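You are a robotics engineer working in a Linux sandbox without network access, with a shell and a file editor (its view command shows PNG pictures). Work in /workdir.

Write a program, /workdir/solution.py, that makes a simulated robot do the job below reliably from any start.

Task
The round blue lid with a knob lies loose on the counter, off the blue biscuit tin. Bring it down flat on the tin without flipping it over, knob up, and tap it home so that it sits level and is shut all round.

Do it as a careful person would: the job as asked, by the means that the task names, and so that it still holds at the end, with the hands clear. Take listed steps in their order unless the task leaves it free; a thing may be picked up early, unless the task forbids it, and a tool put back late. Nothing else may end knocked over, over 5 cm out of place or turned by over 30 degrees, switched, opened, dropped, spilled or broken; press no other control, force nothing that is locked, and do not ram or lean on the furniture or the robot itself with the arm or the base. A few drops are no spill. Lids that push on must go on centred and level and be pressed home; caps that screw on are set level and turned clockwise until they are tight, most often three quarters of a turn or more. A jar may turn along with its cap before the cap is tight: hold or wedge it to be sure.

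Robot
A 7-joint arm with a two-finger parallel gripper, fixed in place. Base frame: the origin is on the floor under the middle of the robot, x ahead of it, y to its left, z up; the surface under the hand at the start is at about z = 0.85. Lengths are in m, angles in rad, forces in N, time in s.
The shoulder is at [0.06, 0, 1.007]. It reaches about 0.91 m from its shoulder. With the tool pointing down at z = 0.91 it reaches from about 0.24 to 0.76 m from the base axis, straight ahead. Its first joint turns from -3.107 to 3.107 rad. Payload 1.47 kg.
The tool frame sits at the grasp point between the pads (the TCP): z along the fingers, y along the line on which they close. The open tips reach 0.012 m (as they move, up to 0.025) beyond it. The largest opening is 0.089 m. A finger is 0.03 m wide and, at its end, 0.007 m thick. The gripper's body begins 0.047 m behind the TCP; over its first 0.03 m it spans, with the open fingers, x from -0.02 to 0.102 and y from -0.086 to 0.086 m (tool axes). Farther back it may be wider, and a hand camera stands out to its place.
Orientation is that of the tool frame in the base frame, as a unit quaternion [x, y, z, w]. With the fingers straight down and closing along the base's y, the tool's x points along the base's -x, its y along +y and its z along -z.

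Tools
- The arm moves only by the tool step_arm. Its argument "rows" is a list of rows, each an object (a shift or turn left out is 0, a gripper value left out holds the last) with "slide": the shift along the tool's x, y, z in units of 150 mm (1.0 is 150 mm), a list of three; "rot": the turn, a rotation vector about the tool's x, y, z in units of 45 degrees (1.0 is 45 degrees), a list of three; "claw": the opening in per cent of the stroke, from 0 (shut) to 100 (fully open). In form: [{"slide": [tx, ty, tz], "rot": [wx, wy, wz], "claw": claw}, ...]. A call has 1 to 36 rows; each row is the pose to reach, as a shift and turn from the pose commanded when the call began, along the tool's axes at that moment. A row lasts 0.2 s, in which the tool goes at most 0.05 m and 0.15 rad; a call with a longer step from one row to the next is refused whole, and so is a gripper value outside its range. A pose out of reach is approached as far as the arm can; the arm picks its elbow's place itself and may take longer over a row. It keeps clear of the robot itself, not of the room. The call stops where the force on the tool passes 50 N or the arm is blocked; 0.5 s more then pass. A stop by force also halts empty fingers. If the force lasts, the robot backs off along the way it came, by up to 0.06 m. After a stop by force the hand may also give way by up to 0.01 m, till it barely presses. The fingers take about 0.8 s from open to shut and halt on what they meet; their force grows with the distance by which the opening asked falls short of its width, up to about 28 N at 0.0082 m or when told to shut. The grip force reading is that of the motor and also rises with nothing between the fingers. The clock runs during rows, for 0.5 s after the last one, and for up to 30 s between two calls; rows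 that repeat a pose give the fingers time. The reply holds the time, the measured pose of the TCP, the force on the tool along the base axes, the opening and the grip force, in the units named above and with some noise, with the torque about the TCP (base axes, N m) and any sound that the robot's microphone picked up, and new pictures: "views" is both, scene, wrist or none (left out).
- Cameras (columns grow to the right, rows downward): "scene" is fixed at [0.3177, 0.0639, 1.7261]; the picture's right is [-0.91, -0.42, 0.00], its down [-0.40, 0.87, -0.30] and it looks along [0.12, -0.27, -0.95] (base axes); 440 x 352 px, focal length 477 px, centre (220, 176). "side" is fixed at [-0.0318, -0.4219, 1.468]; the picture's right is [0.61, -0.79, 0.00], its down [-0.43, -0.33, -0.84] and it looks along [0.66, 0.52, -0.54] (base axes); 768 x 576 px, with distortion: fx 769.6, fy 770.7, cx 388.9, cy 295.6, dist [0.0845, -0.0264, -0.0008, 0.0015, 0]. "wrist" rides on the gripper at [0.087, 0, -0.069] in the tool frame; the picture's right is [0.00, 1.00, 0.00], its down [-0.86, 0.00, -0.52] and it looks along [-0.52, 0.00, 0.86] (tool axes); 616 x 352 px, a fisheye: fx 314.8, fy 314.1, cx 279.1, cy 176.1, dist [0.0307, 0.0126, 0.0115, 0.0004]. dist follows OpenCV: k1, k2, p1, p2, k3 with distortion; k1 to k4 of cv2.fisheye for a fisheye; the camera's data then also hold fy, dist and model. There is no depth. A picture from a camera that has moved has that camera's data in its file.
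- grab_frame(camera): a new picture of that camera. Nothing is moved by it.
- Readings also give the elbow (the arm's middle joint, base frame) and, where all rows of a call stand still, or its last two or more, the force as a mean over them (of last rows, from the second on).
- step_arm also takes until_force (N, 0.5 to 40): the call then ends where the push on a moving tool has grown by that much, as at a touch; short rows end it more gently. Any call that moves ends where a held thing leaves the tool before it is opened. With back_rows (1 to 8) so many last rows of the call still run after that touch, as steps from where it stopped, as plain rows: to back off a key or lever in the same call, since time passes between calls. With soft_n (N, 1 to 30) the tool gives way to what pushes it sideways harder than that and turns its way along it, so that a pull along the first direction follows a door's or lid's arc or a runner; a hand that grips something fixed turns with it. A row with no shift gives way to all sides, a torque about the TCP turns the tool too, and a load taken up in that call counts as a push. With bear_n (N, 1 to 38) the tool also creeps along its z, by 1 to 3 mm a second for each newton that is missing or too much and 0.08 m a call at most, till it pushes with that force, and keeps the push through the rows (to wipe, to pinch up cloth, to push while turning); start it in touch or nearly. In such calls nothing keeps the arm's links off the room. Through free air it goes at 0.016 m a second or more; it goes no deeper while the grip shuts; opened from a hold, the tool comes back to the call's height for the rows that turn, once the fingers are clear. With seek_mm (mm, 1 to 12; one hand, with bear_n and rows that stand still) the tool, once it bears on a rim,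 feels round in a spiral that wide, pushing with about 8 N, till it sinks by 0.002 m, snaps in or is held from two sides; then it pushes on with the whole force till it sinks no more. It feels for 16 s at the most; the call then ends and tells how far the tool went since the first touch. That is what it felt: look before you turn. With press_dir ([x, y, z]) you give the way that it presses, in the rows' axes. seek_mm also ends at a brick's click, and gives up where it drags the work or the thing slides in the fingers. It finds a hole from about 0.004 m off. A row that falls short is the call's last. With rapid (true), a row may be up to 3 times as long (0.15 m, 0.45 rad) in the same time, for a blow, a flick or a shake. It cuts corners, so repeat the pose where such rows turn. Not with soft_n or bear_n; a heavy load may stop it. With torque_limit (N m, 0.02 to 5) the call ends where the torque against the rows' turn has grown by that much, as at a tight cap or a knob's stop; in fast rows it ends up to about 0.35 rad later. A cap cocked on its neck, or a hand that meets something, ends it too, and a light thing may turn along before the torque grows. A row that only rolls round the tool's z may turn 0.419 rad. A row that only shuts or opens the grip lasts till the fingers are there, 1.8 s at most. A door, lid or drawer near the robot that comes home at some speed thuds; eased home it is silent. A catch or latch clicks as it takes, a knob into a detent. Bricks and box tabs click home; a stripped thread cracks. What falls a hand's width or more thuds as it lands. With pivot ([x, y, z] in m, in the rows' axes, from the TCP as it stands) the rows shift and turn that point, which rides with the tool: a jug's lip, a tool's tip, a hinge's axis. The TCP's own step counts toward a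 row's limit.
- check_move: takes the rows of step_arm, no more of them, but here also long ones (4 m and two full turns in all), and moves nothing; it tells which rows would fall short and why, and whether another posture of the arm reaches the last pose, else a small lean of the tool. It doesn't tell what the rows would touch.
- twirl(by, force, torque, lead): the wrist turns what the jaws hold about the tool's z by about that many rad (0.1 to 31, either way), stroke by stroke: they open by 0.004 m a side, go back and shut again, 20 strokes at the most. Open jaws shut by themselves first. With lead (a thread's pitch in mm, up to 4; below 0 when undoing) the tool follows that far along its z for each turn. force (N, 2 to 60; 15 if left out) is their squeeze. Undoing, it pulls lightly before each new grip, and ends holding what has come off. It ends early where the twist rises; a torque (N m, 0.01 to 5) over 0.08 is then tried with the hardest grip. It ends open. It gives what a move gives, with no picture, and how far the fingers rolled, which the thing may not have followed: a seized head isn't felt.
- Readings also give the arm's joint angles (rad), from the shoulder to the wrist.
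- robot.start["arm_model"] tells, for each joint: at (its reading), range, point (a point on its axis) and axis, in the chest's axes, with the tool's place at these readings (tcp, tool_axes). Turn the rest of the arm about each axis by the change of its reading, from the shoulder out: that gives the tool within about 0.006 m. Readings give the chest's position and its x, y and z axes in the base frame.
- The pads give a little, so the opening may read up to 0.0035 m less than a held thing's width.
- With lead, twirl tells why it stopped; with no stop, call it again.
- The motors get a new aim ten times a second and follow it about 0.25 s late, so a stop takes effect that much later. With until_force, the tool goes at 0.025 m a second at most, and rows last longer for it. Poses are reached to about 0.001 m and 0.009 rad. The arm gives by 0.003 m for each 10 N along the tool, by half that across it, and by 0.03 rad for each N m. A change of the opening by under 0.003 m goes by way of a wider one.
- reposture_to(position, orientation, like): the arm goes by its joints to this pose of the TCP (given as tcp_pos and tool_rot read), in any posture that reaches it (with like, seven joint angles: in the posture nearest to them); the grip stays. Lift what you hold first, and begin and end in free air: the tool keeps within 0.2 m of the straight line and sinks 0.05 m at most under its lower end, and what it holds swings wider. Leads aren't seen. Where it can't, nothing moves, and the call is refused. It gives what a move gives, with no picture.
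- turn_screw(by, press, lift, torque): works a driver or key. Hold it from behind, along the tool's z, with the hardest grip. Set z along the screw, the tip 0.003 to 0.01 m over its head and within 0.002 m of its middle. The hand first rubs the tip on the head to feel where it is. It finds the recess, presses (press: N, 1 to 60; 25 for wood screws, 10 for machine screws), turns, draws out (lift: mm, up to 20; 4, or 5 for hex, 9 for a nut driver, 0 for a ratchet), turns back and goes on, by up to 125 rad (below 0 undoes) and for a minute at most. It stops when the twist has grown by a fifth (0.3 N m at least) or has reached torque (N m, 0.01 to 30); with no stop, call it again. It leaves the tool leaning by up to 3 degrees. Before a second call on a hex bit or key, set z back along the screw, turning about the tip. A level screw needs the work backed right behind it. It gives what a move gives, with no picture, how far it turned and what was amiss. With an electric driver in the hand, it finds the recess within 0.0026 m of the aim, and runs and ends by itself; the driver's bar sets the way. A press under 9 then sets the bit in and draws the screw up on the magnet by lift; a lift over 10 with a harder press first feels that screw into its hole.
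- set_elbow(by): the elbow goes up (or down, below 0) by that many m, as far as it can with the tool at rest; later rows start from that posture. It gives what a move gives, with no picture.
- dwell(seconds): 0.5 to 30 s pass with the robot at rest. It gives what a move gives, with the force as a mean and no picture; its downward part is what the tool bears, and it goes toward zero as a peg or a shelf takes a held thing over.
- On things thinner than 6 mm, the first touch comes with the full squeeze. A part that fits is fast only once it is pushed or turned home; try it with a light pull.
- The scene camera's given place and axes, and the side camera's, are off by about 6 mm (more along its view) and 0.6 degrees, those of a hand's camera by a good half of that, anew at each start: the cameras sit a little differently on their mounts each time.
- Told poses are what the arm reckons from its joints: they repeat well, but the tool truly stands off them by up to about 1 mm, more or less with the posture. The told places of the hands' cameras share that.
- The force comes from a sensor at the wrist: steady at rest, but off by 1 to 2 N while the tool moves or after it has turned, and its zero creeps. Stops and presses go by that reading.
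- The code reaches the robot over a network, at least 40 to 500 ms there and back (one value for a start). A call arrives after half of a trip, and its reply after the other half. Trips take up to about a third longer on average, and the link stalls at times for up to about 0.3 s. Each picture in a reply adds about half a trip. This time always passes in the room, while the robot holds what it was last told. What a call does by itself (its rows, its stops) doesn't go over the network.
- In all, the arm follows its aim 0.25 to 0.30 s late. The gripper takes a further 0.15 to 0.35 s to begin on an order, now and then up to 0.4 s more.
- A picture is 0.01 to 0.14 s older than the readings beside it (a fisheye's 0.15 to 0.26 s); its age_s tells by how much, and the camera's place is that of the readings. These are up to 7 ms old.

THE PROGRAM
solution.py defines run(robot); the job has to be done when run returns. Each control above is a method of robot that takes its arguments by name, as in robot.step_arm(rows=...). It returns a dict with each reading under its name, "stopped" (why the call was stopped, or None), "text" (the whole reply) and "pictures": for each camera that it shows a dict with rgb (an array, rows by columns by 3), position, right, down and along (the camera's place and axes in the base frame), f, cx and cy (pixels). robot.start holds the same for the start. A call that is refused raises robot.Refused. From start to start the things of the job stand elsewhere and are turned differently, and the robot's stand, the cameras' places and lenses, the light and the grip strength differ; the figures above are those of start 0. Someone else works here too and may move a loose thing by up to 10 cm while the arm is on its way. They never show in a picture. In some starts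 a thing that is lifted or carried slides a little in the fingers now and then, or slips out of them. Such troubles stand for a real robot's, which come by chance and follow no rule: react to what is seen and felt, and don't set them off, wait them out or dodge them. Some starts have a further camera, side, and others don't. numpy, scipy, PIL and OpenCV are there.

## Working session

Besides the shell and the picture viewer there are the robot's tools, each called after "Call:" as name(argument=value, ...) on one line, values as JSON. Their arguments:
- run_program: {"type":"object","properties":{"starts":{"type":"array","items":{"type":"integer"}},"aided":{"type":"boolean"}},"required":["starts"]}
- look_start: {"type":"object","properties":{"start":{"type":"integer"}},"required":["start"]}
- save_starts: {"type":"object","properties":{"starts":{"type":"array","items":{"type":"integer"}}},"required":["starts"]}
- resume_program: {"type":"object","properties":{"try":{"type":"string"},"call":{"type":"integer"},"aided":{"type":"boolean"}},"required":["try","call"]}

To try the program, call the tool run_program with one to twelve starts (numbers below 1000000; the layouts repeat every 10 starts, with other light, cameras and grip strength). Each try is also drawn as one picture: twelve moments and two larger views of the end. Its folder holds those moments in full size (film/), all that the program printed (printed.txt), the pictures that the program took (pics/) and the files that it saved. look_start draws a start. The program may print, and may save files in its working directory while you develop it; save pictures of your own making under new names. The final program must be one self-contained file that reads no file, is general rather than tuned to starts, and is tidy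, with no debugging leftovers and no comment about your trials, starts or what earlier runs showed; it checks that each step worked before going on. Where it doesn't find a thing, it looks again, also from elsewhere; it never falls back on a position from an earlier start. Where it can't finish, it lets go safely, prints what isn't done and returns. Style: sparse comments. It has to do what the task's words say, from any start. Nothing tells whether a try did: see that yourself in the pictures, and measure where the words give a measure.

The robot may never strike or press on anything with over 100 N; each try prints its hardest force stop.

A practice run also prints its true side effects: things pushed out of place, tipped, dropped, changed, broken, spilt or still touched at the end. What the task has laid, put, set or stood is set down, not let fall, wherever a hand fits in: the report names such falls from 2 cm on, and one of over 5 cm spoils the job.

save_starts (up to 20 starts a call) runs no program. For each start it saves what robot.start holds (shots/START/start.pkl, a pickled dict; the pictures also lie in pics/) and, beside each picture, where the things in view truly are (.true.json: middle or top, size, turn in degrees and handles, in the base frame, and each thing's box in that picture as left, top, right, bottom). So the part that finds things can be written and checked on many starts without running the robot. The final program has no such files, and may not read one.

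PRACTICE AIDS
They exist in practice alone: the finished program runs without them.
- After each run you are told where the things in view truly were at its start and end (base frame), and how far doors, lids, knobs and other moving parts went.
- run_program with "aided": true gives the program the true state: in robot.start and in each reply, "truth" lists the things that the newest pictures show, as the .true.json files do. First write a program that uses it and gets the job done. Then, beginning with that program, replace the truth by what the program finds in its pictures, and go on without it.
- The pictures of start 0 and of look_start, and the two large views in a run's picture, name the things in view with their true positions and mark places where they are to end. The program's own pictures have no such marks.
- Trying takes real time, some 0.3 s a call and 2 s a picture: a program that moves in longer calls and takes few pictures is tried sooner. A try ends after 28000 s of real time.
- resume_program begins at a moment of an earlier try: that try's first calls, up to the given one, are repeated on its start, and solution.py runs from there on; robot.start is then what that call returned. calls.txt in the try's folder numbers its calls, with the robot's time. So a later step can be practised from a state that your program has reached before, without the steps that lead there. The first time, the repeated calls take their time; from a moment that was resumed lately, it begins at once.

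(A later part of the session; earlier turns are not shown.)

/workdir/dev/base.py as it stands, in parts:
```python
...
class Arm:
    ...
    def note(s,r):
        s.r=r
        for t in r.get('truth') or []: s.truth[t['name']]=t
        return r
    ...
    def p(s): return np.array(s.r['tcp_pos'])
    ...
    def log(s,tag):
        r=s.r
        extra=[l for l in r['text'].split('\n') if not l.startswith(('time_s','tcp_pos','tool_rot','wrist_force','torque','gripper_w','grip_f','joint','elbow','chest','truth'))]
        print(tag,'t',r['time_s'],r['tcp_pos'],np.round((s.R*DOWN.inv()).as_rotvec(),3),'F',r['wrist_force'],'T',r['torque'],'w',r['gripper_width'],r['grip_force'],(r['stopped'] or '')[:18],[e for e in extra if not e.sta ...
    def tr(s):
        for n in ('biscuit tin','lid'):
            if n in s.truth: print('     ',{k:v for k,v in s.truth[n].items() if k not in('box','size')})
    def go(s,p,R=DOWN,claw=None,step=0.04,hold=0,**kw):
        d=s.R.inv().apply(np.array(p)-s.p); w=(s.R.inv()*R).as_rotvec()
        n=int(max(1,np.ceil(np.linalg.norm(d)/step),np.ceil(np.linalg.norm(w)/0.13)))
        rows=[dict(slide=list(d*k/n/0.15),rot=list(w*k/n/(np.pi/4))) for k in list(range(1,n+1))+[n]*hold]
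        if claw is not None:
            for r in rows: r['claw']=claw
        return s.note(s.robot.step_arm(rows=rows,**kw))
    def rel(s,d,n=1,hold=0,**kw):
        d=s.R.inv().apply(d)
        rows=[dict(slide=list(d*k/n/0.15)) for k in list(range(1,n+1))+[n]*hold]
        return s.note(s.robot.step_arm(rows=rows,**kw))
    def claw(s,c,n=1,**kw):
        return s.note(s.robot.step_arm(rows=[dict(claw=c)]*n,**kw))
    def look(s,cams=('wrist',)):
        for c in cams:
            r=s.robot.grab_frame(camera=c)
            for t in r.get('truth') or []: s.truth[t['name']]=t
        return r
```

```bash
cd /workdir; cat runs/003*/printed.txt | sed "s/'name': //; s/'foot_top_z'//; s/, 'handles.*//; s/'centre'://" | cut -c1-200 | awk '/^      /{printf "%s", $0; next}{printf "\n%s",$0}' | sed 's/  */ /g'
```

```text
 {'biscuit tin', [0.477, -0.025, 0.892], 'yaw': 91.0, 'tilt': 0, : [0.85, 0.935]} {'lid', [0.477, -0.025, 0.957], 'yaw': -90.0, 'tilt': 1, : [0.939, 0.975]
start t 44.7 [0.4771, -0.0253, 0.9837] [-0.006 0. -0.004] F [-0.1, -0.1, -1.1] T [0.01, 0.0, 0.01] w 0.0212 28.4 ['mean force: [0.19, -0.18, -1.21]']
dy 0.001 t 51.9 [0.4766, -0.0246, 0.9695] [0.004 0.004 0.006] F [0.4, -0.2, -1.4] T [-0.01, -0.01, 0.01] w 0.0212 28.1 [] {'biscuit tin', [0.477, -0.025, 0.892], 'yaw': 91.0, 'tilt': 0, : [0.85, 0.935]} {'lid', [0.477, -0.024, 0.943], 'yaw': -90.0, 'tilt': 0, : [0.925, 0.961]
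dy 0.0015 t 58.7 [0.4773, -0.0238, 0.977] [ 0.002 0. -0.004] F [-0.7, -1.1, -1.1] T [-0.04, 0.04, -0.03] w 0.0212 28.1 stopped in row 9: [] {'biscuit tin', [0.477, -0.025, 0.892], 'yaw': 91.0, 'tilt': 0, : [0.85, 0.935]} {'lid', [0.478, -0.024, 0.951], 'yaw': -90.0, 'tilt': 1, : [0.933, 0.969]
dy 0.002 t 66.8 [0.4773, -0.0234, 0.97] [-0.008 0.006 0.006] F [0.1, 0.2, -1.2] T [-0.04, 0.03, 0.0] w 0.0212 28.4 [] {'biscuit tin', [0.477, -0.025, 0.892], 'yaw': 92.0, 'tilt': 0, : [0.85, 0.935]} {'lid', [0.477, -0.024, 0.944], 'yaw': -90.0, 'tilt': 1, : [0.924, 0.963]
dy 0.0025 t 74.0 [0.4769, -0.0228, 0.9755] [-0.004 -0.004 0.006] F [0.1, -0.5, -1.1] T [-0.06, -0.01, 0.0] w 0.0212 27.2 stopped in row 11: [] {'biscuit tin', [0.477, -0.024, 0.892], 'yaw': 92.0, 'tilt': 0, : [0.85, 0.935]} {'lid', [0.477, -0.023, 0.949], 'yaw': -90.0, 'tilt': 1, : [0.93, 0.969]
dy -0.001 t 81.1 [0.4766, -0.0268, 0.9769] [ 0.002 0.002 -0.002] F [-0.1, 0.1, -0.8] T [-0.02, -0.02, 0.0] w 0.0212 28.3 stopped in row 10: [] {'biscuit tin', [0.477, -0.024, 0.892], 'yaw': 92.0, 'tilt': 0, : [0.85, 0.935]} {'lid', [0.477, -0.026, 0.951], 'yaw': -90.0, 'tilt': 1, : [0.932, 0.969]
dy -0.0015 t 88.3 [0.4768, -0.027, 0.9769] [ 0. 0. -0.002] F [-0.2, 0.2, -1.4] T [-0.02, -0.02, 0.01] w 0.0212 28.3 stopped in row 10: [] {'biscuit tin', [0.477, -0.024, 0.892], 'yaw': 92.0, 'tilt': 0, : [0.85, 0.935]} {'lid', [0.477, -0.027, 0.951], 'yaw': -90.0, 'tilt': 1, : [0.932, 0.97]
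dy -0.002 t 95.5 [0.478, -0.0279, 0.9767] [-0.004 0.006 -0.002] F [0.0, 0.1, -1.1] T [0.04, -0.02, -0.01] w 0.0212 27.4 stopped in row 11: [] {'biscuit tin', [0.477, -0.024, 0.892], 'yaw': 92.0, 'tilt': 0, : [0.85, 0.935]} {'lid', [0.478, -0.028, 0.95], 'yaw': -90.0, 'tilt': 1, : [0.93, 0.97]
dy -0.0025 t 102.8 [0.4772, -0.0278, 0.9759] [ 0.002 0. -0.002] F [0.6, 0.8, -0.6] T [0.04, -0.01, -0.01] w 0.0212 27.9 stopped in row 11: [] {'biscuit tin', [0.477, -0.024, 0.892], 'yaw': 92.0, 'tilt': 0, : [0.85, 0.935]} {'lid', [0.477, -0.027, 0.949], 'yaw': -90.0, 'tilt': 2, : [0.929, 0.97]
dy -0.004 t 110.0 [0.4772, -0.0301, 0.9764] [ 0.002 -0.002 0. ] F [-0.4, -0.4, 0.7] T [0.12, -0.03, -0.01] w 0.0212 28.2 stopped in row 11: [] {'biscuit tin', [0.477, -0.024, 0.892], 'yaw': 92.0, 'tilt': 0, : [0.85, 0.935]} {'lid', [0.477, -0.029, 0.95], 'yaw': -90.0, 'tilt': 2, : [0.93, 0.97]
set t 118.4 [0.4768, -0.0243, 0.9672] [-0.01 -0.004 0.006] F [0.0, 0.2, -0.3] T [-0.08, 0.02, -0.01] w 0.0212 28.2 stopped in row 19: [] {'biscuit tin', [0.477, -0.024, 0.892], 'yaw': 92.0, 'tilt': 0, : [0.85, 0.935]} {'lid', [0.477, -0.024, 0.941], 'yaw': -90.0, 'tilt': 1, : [0.922, 0.96]
shut t 124.0 [0.4769, -0.0247, 0.9974] [-0.008 0. 0.008] F [0.5, -0.2, 0.2] T [0.03, 0.08, -0.01] w 0.0 16.2 ['mean force: [0.47, -0.02, 0.21]'] {'biscuit tin', [0.477, -0.024, 0.892], 'yaw': 92.0, 'tilt': 0, : [0.85, 0.935]} {'lid', [0.477, -0.025, 0.939], 'yaw': -90.0, 'tilt': 0, : [0.922, 0.956]
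tap 3 0 t 131.8 [0.5562, -0.0244, 0.9634] [ 0.002 0. -0.002] F [-0.2, -0.1, 2.1] T [0.04, 0.02, 0.0] w 0.0 22.2 stopped in row 14: [] {'biscuit tin', [0.477, -0.024, 0.892], 'yaw': 92.0, 'tilt': 0, : [0.85, 0.935]} {'lid', [0.477, -0.025, 0.939], 'yaw': -90.0, 'tilt': 0, : [0.922, 0.956]
tap 3 1 t 139.3 [0.4775, 0.0565, 0.9626] [-0.002 0.002 0. ] F [-0.1, 0.4, 0.8] T [-0.04, 0.0, 0.0] w 0.0 15.9 stopped in row 12: [] {'biscuit tin', [0.477, -0.024, 0.892], 'yaw': 92.0, 'tilt': 0, : [0.85, 0.935]} {'lid', [0.477, -0.025, 0.939], 'yaw': -90.0, 'tilt': 0, : [0.922, 0.956]
tap 3 2 t 146.6 [0.3975, -0.0246, 0.9637] [-0.006 0.006 -0.006] F [-0.3, 0.2, 0.6] T [0.0, 0.01, 0.0] w 0.0 22.0 stopped in row 11: [] {'biscuit tin', [0.477, -0.024, 0.892], 'yaw': 92.0, 'tilt': 0, : [0.85, 0.935]} {'lid', [0.477, -0.025, 0.939], 'yaw': -90.0, 'tilt': 0, : [0.922, 0.956]
tap 3 3 t 154.2 [0.476, -0.1053, 0.9628] [ 0. -0.004 -0.006] F [-0.3, 0.3, 0.8] T [-0.04, -0.04, 0.01] w 0.0 15.5 stopped in row 12: [] {'biscuit tin', [0.477, -0.024, 0.892], 'yaw': 92.0, 'tilt': 0, : [0.85, 0.935]} {'lid', [0.477, -0.025, 0.939], 'yaw': -90.0, 'tilt': 0, : [0.922, 0.956]
tap 3 knob t 160.2 [0.4765, -0.0243, 0.9801] [ 0.008 -0.004 0.002] F [-0.3, 0.3, 0.6] T [-0.04, -0.01, 0.0] w 0.0 15.9 stopped in row 12: [] {'biscuit tin', [0.477, -0.024, 0.892], 'yaw': 92.0, 'tilt': 0, : [0.85, 0.935]} {'lid', [0.477, -0.025, 0.939], 'yaw': -90.0, 'tilt': 0, : [0.922, 0.956]
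tap 15 0 t 168.6 [0.5561, -0.0237, 0.9635] [ 0.004 -0.004 0.004] F [-0.3, 0.3, 1.9] T [0.01, 0.04, 0.01] w 0.0 18.9 stopped in row 17: [] {'biscuit tin', [0.477, -0.024, 0.892], 'yaw': 92.0, 'tilt': 0, : [0.85, 0.935]} {'lid', [0.477, -0.025, 0.939], 'yaw': -90.0, 'tilt': 0, : [0.922, 0.956]
tap 15 1 t 177.2 [0.4773, 0.0553, 0.9624] [0.004 0.008 0.006] F [-0.9, 0.0, 1.2] T [0.03, 0.01, -0.02] w 0.0 16.1 stopped in row 17: [] {'biscuit tin', [0.477, -0.024, 0.892], 'yaw': 91.0, 'tilt': 0, : [0.85, 0.935]} {'lid', [0.477, -0.025, 0.939], 'yaw': -90.0, 'tilt': 0, : [0.922, 0.956]
tap 15 2 t 185.9 [0.3961, -0.0246, 0.9633] [-0.002 -0.006 -0.002] F [-1.2, 0.0, 1.6] T [0.03, -0.03, 0.0] w 0.0 22.0 stopped in row 16: [] {'biscuit tin', [0.477, -0.024, 0.892], 'yaw': 91.0, 'tilt': 0, : [0.85, 0.935]} {'lid', [0.477, -0.025, 0.939], 'yaw': -90.0, 'tilt': 0, : [0.922, 0.956]
tap 15 3 t 194.6 [0.4773, -0.1042, 0.9624] [ 0. -0.004 -0.002] F [-0.8, 0.4, 1.6] T [0.06, 0.02, 0.01] w 0.0 15.8 stopped in row 17: [] {'biscuit tin', [0.477, -0.024, 0.892], 'yaw': 92.0, 'tilt': 0, : [0.85, 0.935]} {'lid', [0.477, -0.025, 0.939], 'yaw': -90.0, 'tilt': 0, : [0.922, 0.956]
tap 15 knob t 201.6 [0.4767, -0.0247, 0.9801] [0. 0.004 0.008] F [-0.4, 0.3, 1.4] T [-0.04, 0.04, 0.01] w 0.0 15.8 stopped in row 17: [] {'biscuit tin', [0.477, -0.024, 0.892], 'yaw': 92.0, 'tilt': 0, : [0.85, 0.935]} {'lid', [0.477, -0.025, 0.939], 'yaw': -90.0, 'tilt': 0, : [0.922, 0.956]
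tap 30 0 t 210.7 [0.5569, -0.025, 0.9632] [0.002 0. 0. ] F [-8.3, 3.3, 25.4] T [0.02, 0.49, -0.08] w 0.0 21.9 [] {'biscuit tin', [0.477, -0.025, 0.892], 'yaw': 91.0, 'tilt': 0, : [0.85, 0.935]} {'lid', [0.477, -0.025, 0.939], 'yaw': -90.0, 'tilt': 0, : [0.922, 0.956]
tap 30 1 t 219.9 [0.4781, 0.0558, 0.9622] [ 0. -0.002 -0.008] F [-5.5, 1.2, 22.9] T [-0.03, 0.08, -0.05] w 0.0 22.0 [] {'biscuit tin', [0.477, -0.025, 0.892], 'yaw': 91.0, 'tilt': 0, : [0.85, 0.935]} {'lid', [0.478, -0.025, 0.939], 'yaw': -91.0, 'tilt': 0, : [0.922, 0.956]
tap 30 2 t 228.9 [0.3976, -0.0247, 0.9627] [-0.006 -0.012 0.004] F [-10.7, 1.8, 26.8] T [0.01, -0.14, 0.05] w 0.0 21.8 [] {'biscuit tin', [0.478, -0.025, 0.892], 'yaw': 91.0, 'tilt': 0, : [0.85, 0.935]} {'lid', [0.478, -0.025, 0.939], 'yaw': -91.0, 'tilt': 0, : [0.922, 0.956]
tap 30 3 t 239.5 [0.4783, -0.1053, 0.962] [-0.004 -0.006 -0.004] F [-5.8, 3.3, 22.8] T [0.12, 0.1, 0.05] w 0.0 22.0 [] {'biscuit tin', [0.478, -0.025, 0.892], 'yaw': 92.0, 'tilt': 0, : [0.85, 0.935]} {'lid', [0.478, -0.025, 0.939], 'yaw': -90.0, 'tilt': 0, : [0.922, 0.956]
tap 30 knob t 247.5 [0.4776, -0.0248, 0.98] [-0.002 -0.006 -0.002] F [-8.9, 2.3, 26.9] T [0.04, 0.35, 0.0] w 0.0 22.4 [] {'biscuit tin', [0.478, -0.025, 0.892], 'yaw': 92.0, 'tilt': 0, : [0.85, 0.935]} {'lid', [0.478, -0.025, 0.939], 'yaw': -90.0, 'tilt': 0, : [0.922, 0.956]
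regrip t 253.8 [0.4764, -0.0244, 0.9688] [ 0. 0.004 -0.004] F [0.0, -1.0, 0.4] T [-0.05, -0.01, 0.0] w 0.0212 27.9 ['mean force: [0.2, -0.41, 0.24]']
pull t 255.4 [0.4764, -0.0244, 0.9688] [ 0. 0.004 -0.004] F [0.3, -1.3, 0.4] T [-0.05, 0.01, -0.01] w 0.0212 27.9 ['mean force: [0.27, -1.15, 0.51]'] {'biscuit tin', [0.478, -0.024, 0.892], 'yaw': 92.0, 'tilt': 0, : [0.85, 0.935]} {'lid', [0.478, -0.024, 0.939], 'yaw': -90.0, 'tilt': 0, : [0.922, 0.956]
pull t 257.3 [0.4766, -0.0241, 0.9701] [ 0.002 0.004 -0.002] F [0.1, 0.1, 0.0] T [-0.02, 0.03, 0.0] w 0.0212 27.6 ['mean force: [0.1, 0.08, -0.02]', 'heard: pop'] {'biscuit tin', [0.478, -0.024, 0.892], 'yaw': 92.0, 'tilt': 0, : [0.85, 0.935]} {'lid', [0.478, -0.024, 0.94], 'yaw': -90.0, 'tilt': 0, : [0.923, 0.957]
pull t 259.0 [0.4769, -0.0243, 0.9709] [ 0.002 0.004 -0.002] F [0.0, 0.1, -0.1] T [-0.01, 0.01, 0.0] w 0.0212 27.8 ['mean force: [0.03, 0.07, -0.03]'] {'biscuit tin', [0.478, -0.024, 0.892], 'yaw': 92.0, 'tilt': 0, : [0.85, 0.935]} {'lid', [0.478, -0.024, 0.941], 'yaw': -90.0, 'tilt': 0, : [0.924, 0.958]
pull t 260.7 [0.4765, -0.0242, 0.9725] [ 0.002 0.004 -0.002] F [-0.2, 0.1, -1.0] T [-0.02, -0.02, 0.01] w 0.0212 27.6 ['mean force: [-0.12, 0.18, -1.2]'] {'biscuit tin', [0.478, -0.024, 0.892], 'yaw': 92.0, 'tilt': 0, : [0.85, 0.935]} {'lid', [0.478, -0.024, 0.943], 'yaw': -90.0, 'tilt': 0, : [0.926, 0.96]
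pull t 262.5 [0.4766, -0.0241, 0.973] [ 0.002 0.004 -0.002] F [0.2, 0.2, -1.1] T [-0.04, 0.04, 0.0] w 0.0212 27.9 ['mean force: [0.09, 0.19, -1.16]'] {'biscuit tin', [0.478, -0.024, 0.892], 'yaw': 92.0, 'tilt': 0, : [0.85, 0.935]} {'lid', [0.478, -0.024, 0.943], 'yaw': -90.0, 'tilt': 0, : [0.926, 0.96]
pull t 264.2 [0.4773, -0.0242, 0.9743] [ 0.002 0.004 -0.002] F [-0.2, 0.1, -1.2] T [-0.03, 0.05, 0.01] w 0.0212 28.2 ['mean force: [0.01, 0.12, -1.2]'] {'biscuit tin', [0.478, -0.024, 0.892], 'yaw': 92.0, 'tilt': 0, : [0.85, 0.935]} {'lid', [0.479, -0.024, 0.944], 'yaw': -90.0, 'tilt': 0, : [0.927, 0.961]
pull t 266.0 [0.4774, -0.0241, 0.9746] [ 0.002 0.004 -0.004] F [0.1, 0.3, -1.3] T [-0.06, 0.05, 0.0] w 0.0212 28.0 ['mean force: [0.0, 0.13, -1.31]'] {'biscuit tin', [0.478, -0.024, 0.892], 'yaw': 92.0, 'tilt': 0, : [0.85, 0.935]} {'lid', [0.479, -0.024, 0.945], 'yaw': -90.0, 'tilt': 0, : [0.928, 0.962]
pull t 267.7 [0.4772, -0.0238, 0.9764] [ 0.002 0.004 -0.002] F [-0.1, -0.1, -1.2] T [0.01, -0.01, 0.01] w 0.0212 27.8 ['mean force: [-0.03, -0.06, -1.22]'] {'biscuit tin', [0.478, -0.024, 0.892], 'yaw': 92.0, 'tilt': 0, : [0.85, 0.935]} {'lid', [0.479, -0.024, 0.947], 'yaw': -90.0, 'tilt': 0, : [0.93, 0.964] {'biscuit tin', [0.478, -0.024, 0.892], 'yaw': 92.0, 'tilt': 0, : [0.85, 0.935]} {'lid', [0.478, -0.024, 0.939], 'yaw': -90.0, 'tilt': 0, : [0.922, 0.956]
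```

```bash
cd /workdir; python3 - <<'E'
s=open('dev/base.py').read()
s=s.replace("        s.r=r\n        for t","        s.r=r\n        if 'heard' in r['text']: print('   *** ',r['time_s'],r.get('heard'),[l for l in r['text'].split('\\n') if 'heard' in l])\n        for t")
s=s.replace("""        for n in ('biscuit tin','lid'):
            if n in s.truth: print('     ',{k:v for k,v in s.truth[n].items() if k not in('box','size')})""","""        print('     ',[(n[:3],t['centre'],t['yaw'],t['tilt'],t['foot_top_z']) for n,t in s.truth.items() if n in ('biscuit tin','lid')])""")
open('dev/base.py','w').write(s)
E
cat > dev/e3.py <<'E'
def run(robot):
    a=Arm(robot); a.look(); a.tr(); a.log('start')
    a.rel([0,0,-0.024],n=24,until_force=2); a.log('set'); a.look(); a.tr()
    P=a.p.copy()
    a.claw(50); a.log('open');a.look(); a.tr(); a.rel([0,0,0.03],n=2); a.claw(0,views='wrist'); a.log('shut'); a.tr()
    a.rel([0,0,-0.024],n=24,until_force=1.5); a.log('touch')
    for i in range(16):
        a.rel([0,0,-0.0012],hold=2); a.log('d%d'%i)
        if i%3==0: a.look(); a.tr()
    a.rel([0,0,0.03],n=2,views='wrist'); a.tr(); print(a.r.keys())
    for k in range(4):
        q=P+[0.085*np.cos(k*np.pi/2),0.085*np.sin(k*np.pi/2),0.005]
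        a.go(q+[0,0,0.02]);a.go(q); a.rel([0,0,-0.025],n=5,until_force=25); a.log('tap %d'%(k)); a.go(q+[0,0,0.02],views='wrist'); a.tr()
E
cat dev/base.py dev/e3.py > solution.py
```

```text
(no output)
```

Call:
resume_program(try="002_start0", call=22, aided=true)

```text
start 0: the program ran to its end; ended at 119 s after 47 calls; force stops 0; side effects: none; picture: runs/004_start0/film.png
truly, at the start (base frame, m): biscuit tin middle [0.477, -0.025, 0.892], turned 91.0 degrees; lid middle [0.54, -0.24, 0.867], turned -90.0 degrees
truly, at the end (base frame, m): biscuit tin middle [0.479, -0.026, 0.892], turned 92.0 degrees; lid middle [0.48, -0.026, 0.939], turned -90.0 degrees; counter mat middle [0.826, -0.095, 0.851], its own corners [[0.625, 0.206, 0.851], [0.627, -0.389, 0.851], [1.029, -0.392, 0.851], [1.027, 0.204, 0.851]], 100% lying open; glass rice bowl middle [0.85, -0.2, 0.88], turned -89.0 degrees; microwave high power button middle [0.645, 0.253, 1.043], slid to -0.0 (shut 0.0, open 0.001); microwave 10 s button middle [0.645, 0.26, 0.994], slid to -0.0 (shut 0.0, open 0.001); microwave start button middle [0.645, 0.26, 0.961], slid to -0.0 (shut 0.0, open 0.001); microwave medium power button middle [0.645, 0.281, 1.043], slid to -0.0 (shut 0.0, open 0.001); microwave 1 min button middle [0.645, 0.302, 0.994], slid to -0.0 (shut 0.0, open 0.001); microwave stop button middle [0.645, 0.302, 0.961], slid to -0.0 (shut 0.0, open 0.001)
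truly, parts that move: microwave high power button slides from 0 (shut) to 1 (open) mm: -0 at the start, -0 to -0 on the way, -0 at the end; microwave 10 s button slides from 0 (shut) to 1 (open) mm: -0 at the start, -0 to -0 on the way, -0 at the end; microwave start button slides from 0 (shut) to 1 (open) mm: -0 at the start, -0 to -0 on the way, -0 at the end; microwave medium power button slides from 0 (shut) to 1 (open) mm: -0 at the start, -0 to -0 on the way, -0 at the end; microwave 1 min button slides from 0 (shut) to 1 (open) mm: -0 at the start, -0 to -0 on the way, -0 at the end; microwave stop button slides from 0 (shut) to 1 (open) mm: -0 at the start, -0 to -0 on the way, -0 at the end; microwave low power button slides from 0 (shut) to 1 (open) mm: -0 at the start, -0 to -0 on the way, -0 at the end
-0.006 -0.004] F [-8.4, 1.8, 24.0] T [0.06, 0.26, -0.04] w 0.0 22.0  ['mean force: [-8.49, 1.99, 24.03]']
d11 t 83.0 [0.4784, -0.025, 0.9799] [-0.008 -0.006 -0.004] F [-9.2, 2.1, 25.8] T [0.04, 0.29, -0.03] w 0.0 21.6  ['mean force: [-9.27, 2.13, 25.89]']
d12 t 84.6 [0.4786, -0.0251, 0.9799] [-0.008 -0.006 -0.004] F [-9.7, 2.1, 27.9] T [0.07, 0.35, -0.03] w 0.0 21.9  ['mean force: [-9.96, 2.29, 27.69]']
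      [('bis', [0.478, -0.025, 0.892], 91.0, 0, [0.85, 0.935]), ('lid', [0.479, -0.025, 0.939], -90.0, 0, [0.922, 0.956])]
d13 t 86.8 [0.4789, -0.0253, 0.98] [-0.004 -0.01  -0.004] F [-10.2, 0.9, 30.9] T [0.0, 0.4, -0.01] w 0.0 22.2  ['mean force: [-10.37, 0.91, 30.72]']
d14 t 88.4 [0.479, -0.0253, 0.98] [-0.004 -0.01  -0.004] F [-10.8, 1.1, 32.5] T [0.0, 0.44, -0.01] w 0.0 22.3  ['mean force: [-11.05, 1.11, 32.64]']
d15 t 90.0 [0.4792, -0.0253, 0.98] [-0.004 -0.01  -0.004] F [-9.5, 1.7, 33.6] T [0.04, 0.39, -0.03] w 0.0 21.8  ['mean force: [-9.75, 1.72, 33.66]']
      [('bis', [0.479, -0.025, 0.892], 91.0, 0, [0.85, 0.935]), ('lid', [0.479, -0.025, 0.939], -90.0, 0, [0.922, 0.956])]
      [('bis', [0.479, -0.025, 0.892], 91.0, 0, [0.85, 0.935]), ('lid', [0.479, -0.026, 0.939], -90.0, 0, [0.922, 0.956])]
dict_keys(['stopped', 'text', 'time_s', 'tcp_pos', 'tool_rot', 'wrist_force', 'torque', 'gripper_width', 'grip_force', 'joint angles', 'elbow', "joints allow a turn about the tool's z of", 'chest position', 'chest axes', 'truth', 'pictures'])
tap 0 t 98.2 [0.5629, -0.0257, 0.9634] [-0.002 -0.004  0.006] F [-0.9, -0.1, 2.1] T [-0.01, 0.04, 0.0] w 0.0 22.1 stopped in row 5:  []
      [('bis', [0.479, -0.025, 0.892], 91.0, 0, [0.85, 0.935]), ('lid', [0.479, -0.026, 0.939], -91.0, 0, [0.922, 0.956])]
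tap 1 t 104.4 [0.4784, 0.06, 0.9622] [ 0.002  0.002 -0.004] F [-1.1, 0.1, 2.2] T [0.02, 0.06, -0.01] w 0.0 15.6 stopped in row 5:  []
      [('bis', [0.479, -0.025, 0.892], 91.0, 0, [0.85, 0.935]), ('lid', [0.479, -0.026, 0.939], -91.0, 0, [0.922, 0.956])]
tap 2 t 110.6 [0.3936, -0.0258, 0.9631] [-0.006 -0.006  0.   ] F [-0.6, -0.1, 1.7] T [0.04, 0.01, 0.01] w 0.0 22.5 stopped in row 5:  []
      [('bis', [0.479, -0.026, 0.892], 91.0, 0, [0.85, 0.935]), ('lid', [0.48, -0.026, 0.939], -91.0, 0, [0.922, 0.956])]
tap 3 t 116.9 [0.4781, -0.1116, 0.9622] [ 0.     0.002 -0.002] F [-1.1, -0.2, 1.9] T [-0.04, 0.05, 0.0] w 0.0 15.5 stopped in row 5:  []
      [('bis', [0.479, -0.026, 0.892], 92.0, 0, [0.85, 0.935]), ('lid', [0.48, -0.026, 0.939], -90.0, 0, [0.922, 0.956])]
```

```bash
cd /workdir; head -30 runs/004*/printed.txt
```

```text
      [('bis', [0.477, -0.025, 0.892], 91.0, 0, [0.85, 0.935]), ('lid', [0.477, -0.025, 0.957], -90.0, 1, [0.939, 0.975])]
start t 44.7 [0.4771, -0.0253, 0.9837] [-0.006  0.    -0.004] F [-0.1, -0.1, -1.1] T [0.01, 0.0, 0.01] w 0.0212 28.4  ['mean force: [0.19, -0.18, -1.21]']
set t 50.6 [0.4773, -0.0253, 0.9655] [-0.004  0.    -0.004] F [-0.1, 0.3, 0.5] T [-0.01, 0.02, 0.0] w 0.0212 27.7 stopped in row 20: []
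      [('bis', [0.477, -0.025, 0.892], 91.0, 0, [0.85, 0.935]), ('lid', [0.477, -0.025, 0.939], -90.0, 0, [0.922, 0.956])]
   ***  52.9 snap ['heard: snap']
open t 52.9 [0.4773, -0.0253, 0.9655] [-0.006  0.    -0.004] F [0.3, 0.1, 0.2] T [-0.01, 0.03, 0.0] w 0.0447 0.0  ['mean force: [0.18, 0.17, 0.22]', 'heard: snap']
      [('bis', [0.477, -0.025, 0.892], 91.0, 0, [0.85, 0.935]), ('lid', [0.477, -0.025, 0.939], -90.0, 0, [0.922, 0.956])]
shut t 57.2 [0.477, -0.0251, 0.9956] [-0.004  0.    -0.004] F [0.0, 0.0, -0.2] T [0.0, 0.01, 0.0] w 0.0 15.8  ['mean force: [-0.12, 0.06, -0.21]']
      [('bis', [0.477, -0.025, 0.892], 91.0, 0, [0.85, 0.935]), ('lid', [0.477, -0.025, 0.939], -90.0, 0, [0.922, 0.956])]
touch t 61.9 [0.4776, -0.025, 0.9801] [-0.004  0.    -0.004] F [-0.5, 0.0, 0.4] T [-0.01, -0.05, -0.01] w 0.0 16.0 stopped in row 17: []
d0 t 63.4 [0.4776, -0.025, 0.9801] [-0.004  0.    -0.004] F [-0.6, 0.1, 2.8] T [-0.02, -0.03, -0.01] w 0.0 16.3  ['mean force: [-0.7, 0.02, 2.58]']
      [('bis', [0.477, -0.025, 0.892], 91.0, 0, [0.85, 0.935]), ('lid', [0.477, -0.025, 0.939], -90.0, 0, [0.922, 0.956])]
d1 t 65.6 [0.4776, -0.025, 0.9801] [-0.004  0.    -0.004] F [-1.5, 0.1, 4.8] T [0.03, 0.01, 0.0] w 0.0 22.2  ['mean force: [-1.42, 0.03, 4.68]']
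d2 t 67.1 [0.4777, -0.025, 0.9801] [-0.006  0.    -0.004] F [-2.3, 0.1, 6.6] T [0.03, 0.06, -0.01] w 0.0 22.0  ['mean force: [-2.29, 0.12, 6.58]']
d3 t 68.6 [0.4777, -0.025, 0.9801] [-0.006 -0.002 -0.004] F [-4.0, 0.4, 10.2] T [0.03, 0.11, 0.0] w 0.0 22.1  ['mean force: [-4.03, 0.46, 10.1]']
      [('bis', [0.477, -0.025, 0.892], 91.0, 0, [0.85, 0.935]), ('lid', [0.478, -0.025, 0.939], -90.0, 0, [0.922, 0.956])]
d4 t 70.9 [0.4778, -0.025, 0.98] [-0.006 -0.002 -0.004] F [-5.0, 0.4, 12.0] T [0.04, 0.11, -0.02] w 0.0 22.0  ['mean force: [-4.92, 0.58, 11.88]']
d5 t 72.4 [0.4778, -0.025, 0.9801] [-0.006 -0.004 -0.004] F [-3.5, 1.4, 13.1] T [0.02, 0.12, -0.03] w 0.0 22.0  ['mean force: [-3.68, 1.35, 13.12]']
d6 t 74.0 [0.4779, -0.025, 0.98] [-0.006 -0.004 -0.004] F [-4.3, 1.4, 14.9] T [0.02, 0.14, -0.03] w 0.0 21.9  ['mean force: [-4.3, 1.57, 14.83]']
      [('bis', [0.477, -0.025, 0.892], 91.0, 0, [0.85, 0.935]), ('lid', [0.478, -0.025, 0.939], -90.0, 0, [0.922, 0.956])]
d7 t 76.2 [0.478, -0.025, 0.98] [-0.006 -0.004 -0.004] F [-5.1, 1.5, 16.7] T [0.02, 0.17, -0.02] w 0.0 22.1  ['mean force: [-5.06, 1.52, 16.64]']
d8 t 77.8 [0.4781, -0.0251, 0.98] [-0.008 -0.004 -0.004] F [-6.7, 1.9, 20.4] T [0.01, 0.23, -0.03] w 0.0 22.4  ['mean force: [-6.75, 1.85, 20.31]']
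d9 t 79.3 [0.4781, -0.025, 0.9799] [-0.006 -0.004 -0.004] F [-7.6, 2.0, 22.2] T [0.02, 0.25, -0.03] w 0.0 21.6  ['mean force: [-7.66, 1.9, 22.16]']
      [('bis', [0.478, -0.025, 0.892], 91.0, 0, [0.85, 0.935]), ('lid', [0.478, -0.025, 0.939], -90.0, 0, [0.922, 0.956])]
d10 t 81.5 [0.4783, -0.025, 0.9799] [-0.008 -0.006 -0.004] F [-8.4, 1.8, 24.0] T [0.06, 0.26, -0.04] w 0.0 22.0  ['mean force: [-8.49, 1.99, 24.03]']
d11 t 83.0 [0.4784, -0.025, 0.9799] [-0.008 -0.006 -0.004] F [-9.2, 2.1, 25.8] T [0.04, 0.29, -0.03] w 0.0 21.6  ['mean force: [-9.27, 2.13, 25.89]']
d12 t 84.6 [0.4786, -0.0251, 0.9799] [-0.008 -0.006 -0.004] F [-9.7, 2.1, 27.9] T [0.07, 0.35, -0.03] w 0.0 21.9  ['mean force: [-9.96, 2.29, 27.69]']
      [('bis', [0.478, -0.025, 0.892], 91.0, 0, [0.85, 0.935]), ('lid', [0.479, -0.025, 0.939], -90.0, 0, [0.922, 0.956])]
d13 t 86.8 [0.4789, -0.0253, 0.98] [-0.004 -0.01  -0.004] F [-10.2, 0.9, 30.9] T [0.0, 0.4, -0.01] w 0.0 22.2  ['mean force: [-10.37, 0.91, 30.72]']
d14 t 88.4 [0.479, -0.0253, 0.98] [-0.004 -0.01  -0.004] F [-10.8, 1.1, 32.5] T [0.0, 0.44, -0.01] w 0.0 22.3  ['mean force: [-11.05, 1.11, 32.64]']
```

```bash
cd /workdir; cat > dev/e4.py <<'E'
def run(robot):
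    a=Arm(robot); a.look(); a.tr(); a.log('start')
    def st(tag): a.log(tag); a.look(); a.tr()
    def dwell(t): a.note(robot.dwell(seconds=t))
    def knob(P):
        a.claw(50); st('open'); a.go(P+[0,0,0.022]); a.claw(0)
        a.rel([0,0,-0.014],n=14,until_force=1.5); a.log('KNOB'); a.go(P+[0,0,0.022])
    def regrip(P):
        a.claw(50); a.go(P,step=0.01); a.claw(0); st('regrip')
        for i in range(5):
            a.rel([0,0,0.001],hold=2); a.log('pull')
        st('pulled')
    P=a.p.copy(); P[2]=0.9655
    print('--- drop from 4 mm')
    a.go(P+[0,0,0.004],step=0.002); st('above'); dwell(3); knob(P)
    a.rel([0,0,-0.014],n=14,until_force=1.5)
    for i in range(8):
        a.rel([0,0,-0.001],hold=2); a.log('d%d'%i)
    st('pressed'); a.go(P+[0,0,0.03]); regrip(P)
    print('--- touch and wait')
    a.rel([0,0,-0.012],n=24,until_force=1.5); st('set'); dwell(5); st('waited')
    for i in range(14):
        a.rel([0,0,-0.001],hold=2); a.log('d%d'%i)
    st('pressed')
    for i in range(14):
        a.rel([0,0,0.002],hold=2); a.log('u%d'%i)
        if a.r['wrist_force'][2]<3: break
    knob(P); regrip(P)
E
cat dev/base.py dev/e4.py > solution.py
```

```text
(no output)
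```

Call:
resume_program(try="002_start0", call=22, aided=true)

```text
start 0: the program ran to its end; ended at 164 s after 72 calls; force stops 0; side effects: biscuit tin/cap is still touched; picture: runs/005_start0/film.png
truly, at the start (base frame, m): biscuit tin middle [0.477, -0.025, 0.892], turned 91.0 degrees; lid middle [0.54, -0.24, 0.867], turned -90.0 degrees
truly, at the end (base frame, m): biscuit tin middle [0.479, -0.025, 0.892], turned 91.0 degrees; lid middle [0.479, -0.025, 0.943], turned -90.0 degrees; microwave start button middle [0.645, 0.26, 0.961], slid to -0.0 (shut 0.0, open 0.001); microwave 10 s button middle [0.645, 0.26, 0.994], slid to -0.0 (shut 0.0, open 0.001); microwave high power button middle [0.645, 0.253, 1.043], slid to -0.0 (shut 0.0, open 0.001); microwave medium power button middle [0.645, 0.281, 1.043], slid to -0.0 (shut 0.0, open 0.001); microwave stop button middle [0.645, 0.302, 0.961], slid to -0.0 (shut 0.0, open 0.001); microwave 1 min button middle [0.645, 0.302, 0.994], slid to -0.0 (shut 0.0, open 0.001); counter mat middle [0.826, -0.095, 0.851], its own corners [[0.625, 0.206, 0.851], [0.627, -0.389, 0.851], [1.029, -0.392, 0.851], [1.027, 0.204, 0.851]], 100% lying open; microwave low power button middle [0.645, 0.309, 1.043], slid to -0.0 (shut 0.0, open 0.001); torn sachet corner middle [0.388, 0.215, 0.639], turned -86.0 degrees; glass rice bowl middle [0.85, -0.2, 0.88], turned -89.0 degrees
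truly, parts that move: microwave high power button slides from 0 (shut) to 1 (open) mm: -0 at the start, -0 to -0 on the way, -0 at the end; microwave 10 s button slides from 0 (shut) to 1 (open) mm: -0 at the start, -0 to -0 on the way, -0 at the end; microwave start button slides from 0 (shut) to 1 (open) mm: -0 at the start, -0 to -0 on the way, -0 at the end; microwave medium power button slides from 0 (shut) to 1 (open) mm: -0 at the start, -0 to -0 on the way, -0 at the end; microwave 1 min button slides from 0 (shut) to 1 (open) mm: -0 at the start, -0 to -0 on the way, -0 at the end; microwave stop button slides from 0 (shut) to 1 (open) mm: -0 at the start, -0 to -0 on the way, -0 at the end; microwave low power button slides from 0 (shut) to 1 (open) mm: -0 at the start, -0 to -0 on the way, -0 at the end
mean force: [-5.66, 0.28, 20.19]']
u1 t 131.2 [0.4784, -0.0255, 0.9642] [ 0.    -0.004  0.002] F [-3.9, -0.2, 16.5] T [0.05, 0.08, -0.01] w 0.0212 28.3  ['mean force: [-3.82, -0.02, 16.46]']
u2 t 132.8 [0.4785, -0.0255, 0.9642] [ 0.    -0.004  0.002] F [-2.0, -0.2, 12.6] T [-0.02, 0.05, 0.0] w 0.0212 27.5  ['mean force: [-2.04, -0.22, 12.79]']
u3 t 134.3 [0.4785, -0.0255, 0.9642] [ 0.    -0.004  0.002] F [-0.1, -0.4, 9.2] T [-0.03, 0.01, -0.02] w 0.0212 28.3  ['mean force: [-0.06, -0.39, 8.96]']
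u4 t 135.9 [0.4785, -0.0255, 0.9642] [ 0.    -0.004  0.002] F [1.7, -0.6, 5.3] T [-0.05, -0.05, -0.01] w 0.0212 28.2  ['mean force: [1.78, -0.63, 5.18]']
u5 t 137.5 [0.478, -0.0254, 0.9642] [0.    0.    0.002] F [2.5, -0.6, 2.1] T [-0.09, -0.03, 0.0] w 0.0212 27.7  ['mean force: [2.42, -0.7, 2.09]']
open t 139.3 [0.477, -0.0258, 0.9632] [0.    0.    0.002] F [0.1, 0.2, 0.1] T [-0.03, 0.0, 0.0] w 0.0447 0.0  ['mean force: [0.89, -0.06, 0.92]']
      [('bis', [0.478, -0.025, 0.892], 91.0, 0, [0.85, 0.935]), ('lid', [0.478, -0.025, 0.938], -90.0, 0, [0.921, 0.955])]
KNOB t 146.4 [0.4777, -0.025, 0.9788] [0.    0.    0.002] F [0.0, 0.0, 0.7] T [-0.01, -0.01, 0.0] w 0.0 22.3 stopped in row 11: []
regrip t 153.6 [0.4766, -0.0254, 0.9653] [0. 0. 0.] F [0.2, 0.3, 0.5] T [-0.03, 0.04, -0.01] w 0.0212 28.1  ['mean force: [0.31, 0.12, 0.44]']
      [('bis', [0.478, -0.025, 0.892], 91.0, 0, [0.85, 0.935]), ('lid', [0.478, -0.025, 0.938], -90.0, 0, [0.921, 0.955])]
   ***  156.6 pop ['heard: pop']
pull t 156.6 [0.4769, -0.0252, 0.9671] [0.    0.    0.002] F [0.5, -0.3, -1.0] T [0.06, 0.08, 0.0] w 0.0212 27.9  ['mean force: [0.41, 0.21, 0.26]', 'heard: pop']
pull t 158.2 [0.4769, -0.0253, 0.9682] [0. 0. 0.] F [0.3, -0.2, -1.1] T [0.03, 0.04, -0.01] w 0.0212 27.9  ['mean force: [0.33, -0.25, -0.95]']
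pull t 159.8 [0.4769, -0.0253, 0.9687] [0. 0. 0.] F [0.2, 0.0, -0.8] T [0.0, 0.04, -0.01] w 0.0212 28.4  ['mean force: [0.35, -0.12, -0.88]']
pull t 161.3 [0.4768, -0.0253, 0.9702] [0. 0. 0.] F [0.0, -0.1, -1.0] T [0.02, 0.01, 0.0] w 0.0212 28.0  ['mean force: [-0.04, -0.21, -1.0]']
pull t 162.8 [0.4768, -0.0253, 0.9707] [0. 0. 0.] F [0.1, -0.1, -1.2] T [0.01, 0.03, 0.0] w 0.0212 27.9  ['mean force: [0.02, -0.07, -1.14]']
pulled t 162.8 [0.4768, -0.0253, 0.9707] [0. 0. 0.] F [0.1, -0.1, -1.2] T [0.01, 0.03, 0.0] w 0.0212 27.9  ['mean force: [0.02, -0.07, -1.14]']
      [('bis', [0.479, -0.025, 0.892], 91.0, 0, [0.85, 0.935]), ('lid', [0.479, -0.025, 0.943], -90.0, 0, [0.926, 0.96])]
```

```bash
cd /workdir; cat runs/005*/printed.txt | sed 's/ F \[[^]]*\]//; s/  */ /g'
```

```text
 [('bis', [0.477, -0.025, 0.892], 91.0, 0, [0.85, 0.935]), ('lid', [0.477, -0.025, 0.957], -90.0, 1, [0.939, 0.975])]
start t 44.7 [0.4771, -0.0253, 0.9837] [-0.006 0. -0.004] T [0.01, 0.0, 0.01] w 0.0212 28.4 ['mean force: [0.19, -0.18, -1.21]']
--- drop from 4 mm
above t 48.1 [0.4774, -0.0256, 0.9694] [ 0.006 -0.004 -0.004] T [0.02, 0.06, 0.0] w 0.0212 28.0 []
 [('bis', [0.477, -0.025, 0.892], 91.0, 0, [0.85, 0.935]), ('lid', [0.478, -0.025, 0.943], -90.0, 1, [0.924, 0.962])]
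open t 54.5 [0.4774, -0.0256, 0.9693] [ 0.006 -0.004 0.006] T [0.03, 0.02, 0.0] w 0.0447 0.1 ['mean force: [0.19, -0.05, -0.3]']
 [('bis', [0.477, -0.025, 0.892], 91.0, 0, [0.85, 0.935]), ('lid', [0.477, -0.025, 0.939], -90.0, 0, [0.922, 0.956])]
KNOB t 61.0 [0.4771, -0.0249, 0.9799] [ 0. 0.002 -0.004] T [0.0, -0.04, 0.01] w 0.0 15.5 stopped in row 10: []
 *** 62.3 snap ['heard: snap']
d0 t 66.8 [0.4773, -0.0252, 0.9799] [ 0. 0.002 -0.004] T [0.02, 0.04, -0.01] w 0.0 22.0 ['mean force: [-0.48, -0.13, 2.39]']
d1 t 68.3 [0.4773, -0.0251, 0.9799] [ 0. 0.002 -0.004] T [-0.01, 0.06, 0.0] w 0.0 21.7 ['mean force: [-1.45, 0.11, 4.56]']
d2 t 70.0 [0.4773, -0.0251, 0.9799] [-0.002 0. -0.004] T [0.01, 0.08, 0.0] w 0.0 22.1 ['mean force: [-2.28, 0.2, 6.36]']
d3 t 71.6 [0.4773, -0.0251, 0.9799] [-0.002 0. -0.004] T [0.0, 0.09, -0.01] w 0.0 21.7 ['mean force: [-3.16, 0.29, 8.12]']
d4 t 73.2 [0.4774, -0.0251, 0.9799] [-0.002 0. -0.006] T [0.01, 0.11, -0.01] w 0.0 22.1 ['mean force: [-4.04, 0.5, 10.04]']
d5 t 74.8 [0.4775, -0.0251, 0.9798] [-0.002 0. -0.006] T [0.0, 0.15, -0.02] w 0.0 22.4 ['mean force: [-4.88, 0.64, 11.86]']
d6 t 76.5 [0.4776, -0.0251, 0.9798] [-0.002 0. -0.006] T [0.01, 0.2, -0.02] w 0.0 22.2 ['mean force: [-5.65, 0.68, 13.74]']
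d7 t 78.0 [0.4777, -0.0251, 0.9798] [-0.002 0. -0.006] T [0.01, 0.2, -0.01] w 0.0 21.7 ['mean force: [-6.47, 0.87, 15.64]']
pressed t 78.0 [0.4777, -0.0251, 0.9798] [-0.002 0. -0.006] T [0.01, 0.2, -0.01] w 0.0 21.7 ['mean force: [-6.47, 0.87, 15.64]']
 [('bis', [0.477, -0.025, 0.892], 91.0, 0, [0.85, 0.935]), ('lid', [0.478, -0.025, 0.939], -90.0, 0, [0.922, 0.956])]
regrip t 85.6 [0.4773, -0.0255, 0.9655] [0.002 0.002 0.002] T [0.02, 0.07, 0.02] w 0.0212 28.1 ['mean force: [0.37, 0.07, 0.05]']
 [('bis', [0.478, -0.025, 0.892], 91.0, 0, [0.85, 0.935]), ('lid', [0.478, -0.025, 0.939], -90.0, 0, [0.922, 0.956])]
 *** 87.8 pop ['heard: pop']
pull t 87.8 [0.4774, -0.0254, 0.9663] [0.002 0.002 0.002] T [0.03, 0.04, 0.0] w 0.0212 27.4 ['mean force: [0.39, -0.07, 0.04]', 'heard: pop']
pull t 89.3 [0.4772, -0.0253, 0.9673] [0.002 0.002 0.002] T [0.03, 0.02, 0.0] w 0.0212 28.0 ['mean force: [0.15, -0.09, -0.01]']
pull t 90.8 [0.4772, -0.0253, 0.9678] [0.002 0.002 0.002] T [-0.03, 0.04, 0.01] w 0.0212 27.9 ['mean force: [0.18, 0.12, -1.1]']
pull t 92.4 [0.4771, -0.0253, 0.9696] [0.002 0.002 0.002] T [0.02, 0.06, 0.0] w 0.0212 27.7 ['mean force: [0.21, -0.04, -1.24]']
pull t 94.0 [0.4771, -0.0253, 0.9701] [0.002 0.002 0.002] T [0.01, 0.04, 0.0] w 0.0212 27.9 ['mean force: [0.17, -0.07, -1.34]']
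pulled t 94.0 [0.4771, -0.0253, 0.9701] [0.002 0.002 0.002] T [0.01, 0.04, 0.0] w 0.0212 27.9 ['mean force: [0.17, -0.07, -1.34]']
 [('bis', [0.478, -0.025, 0.892], 91.0, 0, [0.85, 0.935]), ('lid', [0.478, -0.025, 0.944], -90.0, 0, [0.927, 0.96])]
--- touch and wait
set t 98.1 [0.4772, -0.0253, 0.9655] [0.002 0.002 0.002] T [-0.02, 0.01, 0.0] w 0.0212 28.0 stopped in row 13: []
 [('bis', [0.478, -0.025, 0.892], 91.0, 0, [0.85, 0.935]), ('lid', [0.478, -0.025, 0.939], -90.0, 0, [0.922, 0.956])]
waited t 104.6 [0.4772, -0.0253, 0.9655] [0.002 0.002 0.002] T [-0.03, 0.02, 0.0] w 0.0212 28.0 ['mean force: [0.07, 0.17, 0.12]']
 [('bis', [0.478, -0.025, 0.892], 91.0, 0, [0.85, 0.935]), ('lid', [0.478, -0.025, 0.939], -90.0, 0, [0.922, 0.956])]
d0 t 106.8 [0.4773, -0.0253, 0.9654] [0.002 0.002 0.002] T [-0.03, 0.04, 0.0] w 0.0212 27.4 ['mean force: [-0.22, 0.3, 2.08]']
d1 t 108.4 [0.4774, -0.0253, 0.9653] [0.002 0.002 0.002] T [-0.04, 0.05, 0.0] w 0.0212 27.8 ['mean force: [-0.74, 0.33, 4.25]']
d2 t 110.0 [0.4775, -0.0254, 0.9652] [0.002 0. 0.002] T [-0.01, 0.04, 0.0] w 0.0212 28.1 ['mean force: [-1.75, 0.29, 6.24]']
 *** 111.5 snap ['heard: snap']
d3 t 111.5 [0.4771, -0.0252, 0.9644] [0.002 0.002 0.002] T [0.04, 0.08, -0.01] w 0.0212 28.0 ['mean force: [-2.51, 0.13, 6.97]', 'heard: snap']
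d4 t 113.1 [0.4772, -0.0252, 0.9644] [0.002 0. 0.002] T [0.07, 0.06, -0.01] w 0.0212 27.9 ['mean force: [-2.91, 0.18, 8.43]']
d5 t 114.7 [0.4772, -0.0252, 0.9644] [0.002 0. 0.002] T [0.06, 0.06, 0.0] w 0.0212 28.1 ['mean force: [-3.82, 0.28, 10.25]']
d6 t 116.2 [0.4773, -0.0252, 0.9644] [ 0.002 -0.002 0.002] T [0.07, 0.07, -0.01] w 0.0212 28.4 ['mean force: [-4.78, 0.35, 12.07]']
d7 t 117.7 [0.4774, -0.0252, 0.9644] [ 0.002 -0.002 0.002] T [0.09, 0.09, -0.02] w 0.0212 28.5 ['mean force: [-5.66, 0.43, 13.86]']
d8 t 119.3 [0.4775, -0.0252, 0.9644] [ 0. -0.002 0. ] T [0.06, 0.11, -0.01] w 0.0212 27.8 ['mean force: [-6.58, 0.6, 15.69]']
d9 t 120.9 [0.4776, -0.0252, 0.9644] [ 0. -0.004 0. ] T [0.04, 0.12, -0.03] w 0.0212 27.6 ['mean force: [-7.45, 0.82, 17.5]']
d10 t 122.6 [0.4778, -0.0255, 0.9642] [ 0. -0.004 0.002] T [0.03, 0.14, -0.04] w 0.0212 28.0 ['mean force: [-6.12, 1.5, 18.66]']
d11 t 124.1 [0.4779, -0.0256, 0.9642] [ 0. -0.004 0.002] T [0.08, 0.15, -0.03] w 0.0212 27.8 ['mean force: [-6.91, 1.67, 20.56]']
d12 t 125.7 [0.478, -0.0256, 0.9642] [ 0. -0.004 0.002] T [0.09, 0.15, -0.04] w 0.0212 27.6 ['mean force: [-7.86, 1.75, 22.51]']
d13 t 127.4 [0.4782, -0.0256, 0.9642] [ 0. -0.004 0.002] T [0.09, 0.19, -0.03] w 0.0212 28.2 ['mean force: [-8.79, 1.84, 24.36]']
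pressed t 127.4 [0.4782, -0.0256, 0.9642] [ 0. -0.004 0.002] T [0.09, 0.19, -0.03] w 0.0212 28.2 ['mean force: [-8.79, 1.84, 24.36]']
 [('bis', [0.479, -0.025, 0.892], 91.0, 0, [0.85, 0.935]), ('lid', [0.479, -0.025, 0.938], -90.0, 0, [0.921, 0.955])]
u0 t 129.7 [0.4784, -0.0255, 0.9642] [ 0. -0.004 0.002] T [0.02, 0.15, 0.0] w 0.0212 28.1 ['mean force: [-5.66, 0.28, 20.19]']
u1 t 131.2 [0.4784, -0.0255, 0.9642] [ 0. -0.004 0.002] T [0.05, 0.08, -0.01] w 0.0212 28.3 ['mean force: [-3.82, -0.02, 16.46]']
u2 t 132.8 [0.4785, -0.0255, 0.9642] [ 0. -0.004 0.002] T [-0.02, 0.05, 0.0] w 0.0212 27.5 ['mean force: [-2.04, -0.22, 12.79]']
u3 t 134.3 [0.4785, -0.0255, 0.9642] [ 0. -0.004 0.002] T [-0.03, 0.01, -0.02] w 0.0212 28.3 ['mean force: [-0.06, -0.39, 8.96]']
u4 t 135.9 [0.4785, -0.0255, 0.9642] [ 0. -0.004 0.002] T [-0.05, -0.05, -0.01] w 0.0212 28.2 ['mean force: [1.78, -0.63, 5.18]']
u5 t 137.5 [0.478, -0.0254, 0.9642] [0. 0. 0.002] T [-0.09, -0.03, 0.0] w 0.0212 27.7 ['mean force: [2.42, -0.7, 2.09]']
open t 139.3 [0.477, -0.0258, 0.9632] [0. 0. 0.002] T [-0.03, 0.0, 0.0] w 0.0447 0.0 ['mean force: [0.89, -0.06, 0.92]']
 [('bis', [0.478, -0.025, 0.892], 91.0, 0, [0.85, 0.935]), ('lid', [0.478, -0.025, 0.938], -90.0, 0, [0.921, 0.955])]
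KNOB t 146.4 [0.4777, -0.025, 0.9788] [0. 0. 0.002] T [-0.01, -0.01, 0.0] w 0.0 22.3 stopped in row 11: []
regrip t 153.6 [0.4766, -0.0254, 0.9653] [0. 0. 0.] T [-0.03, 0.04, -0.01] w 0.0212 28.1 ['mean force: [0.31, 0.12, 0.44]']
 [('bis', [0.478, -0.025, 0.892], 91.0, 0, [0.85, 0.935]), ('lid', [0.478, -0.025, 0.938], -90.0, 0, [0.921, 0.955])]
 *** 156.6 pop ['heard: pop']
pull t 156.6 [0.4769, -0.0252, 0.9671] [0. 0. 0.002] T [0.06, 0.08, 0.0] w 0.0212 27.9 ['mean force: [0.41, 0.21, 0.26]', 'heard: pop']
pull t 158.2 [0.4769, -0.0253, 0.9682] [0. 0. 0.] T [0.03, 0.04, -0.01] w 0.0212 27.9 ['mean force: [0.33, -0.25, -0.95]']
pull t 159.8 [0.4769, -0.0253, 0.9687] [0. 0. 0.] T [0.0, 0.04, -0.01] w 0.0212 28.4 ['mean force: [0.35, -0.12, -0.88]']
pull t 161.3 [0.4768, -0.0253, 0.9702] [0. 0. 0.] T [0.02, 0.01, 0.0] w 0.0212 28.0 ['mean force: [-0.04, -0.21, -1.0]']
pull t 162.8 [0.4768, -0.0253, 0.9707] [0. 0. 0.] T [0.01, 0.03, 0.0] w 0.0212 27.9 ['mean force: [0.02, -0.07, -1.14]']
pulled t 162.8 [0.4768, -0.0253, 0.9707] [0. 0. 0.] T [0.01, 0.03, 0.0] w 0.0212 27.9 ['mean force: [0.02, -0.07, -1.14]']
 [('bis', [0.479, -0.025, 0.892], 91.0, 0, [0.85, 0.935]), ('lid', [0.479, -0.025, 0.943], -90.0, 0, [0.926, 0.96])]
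```

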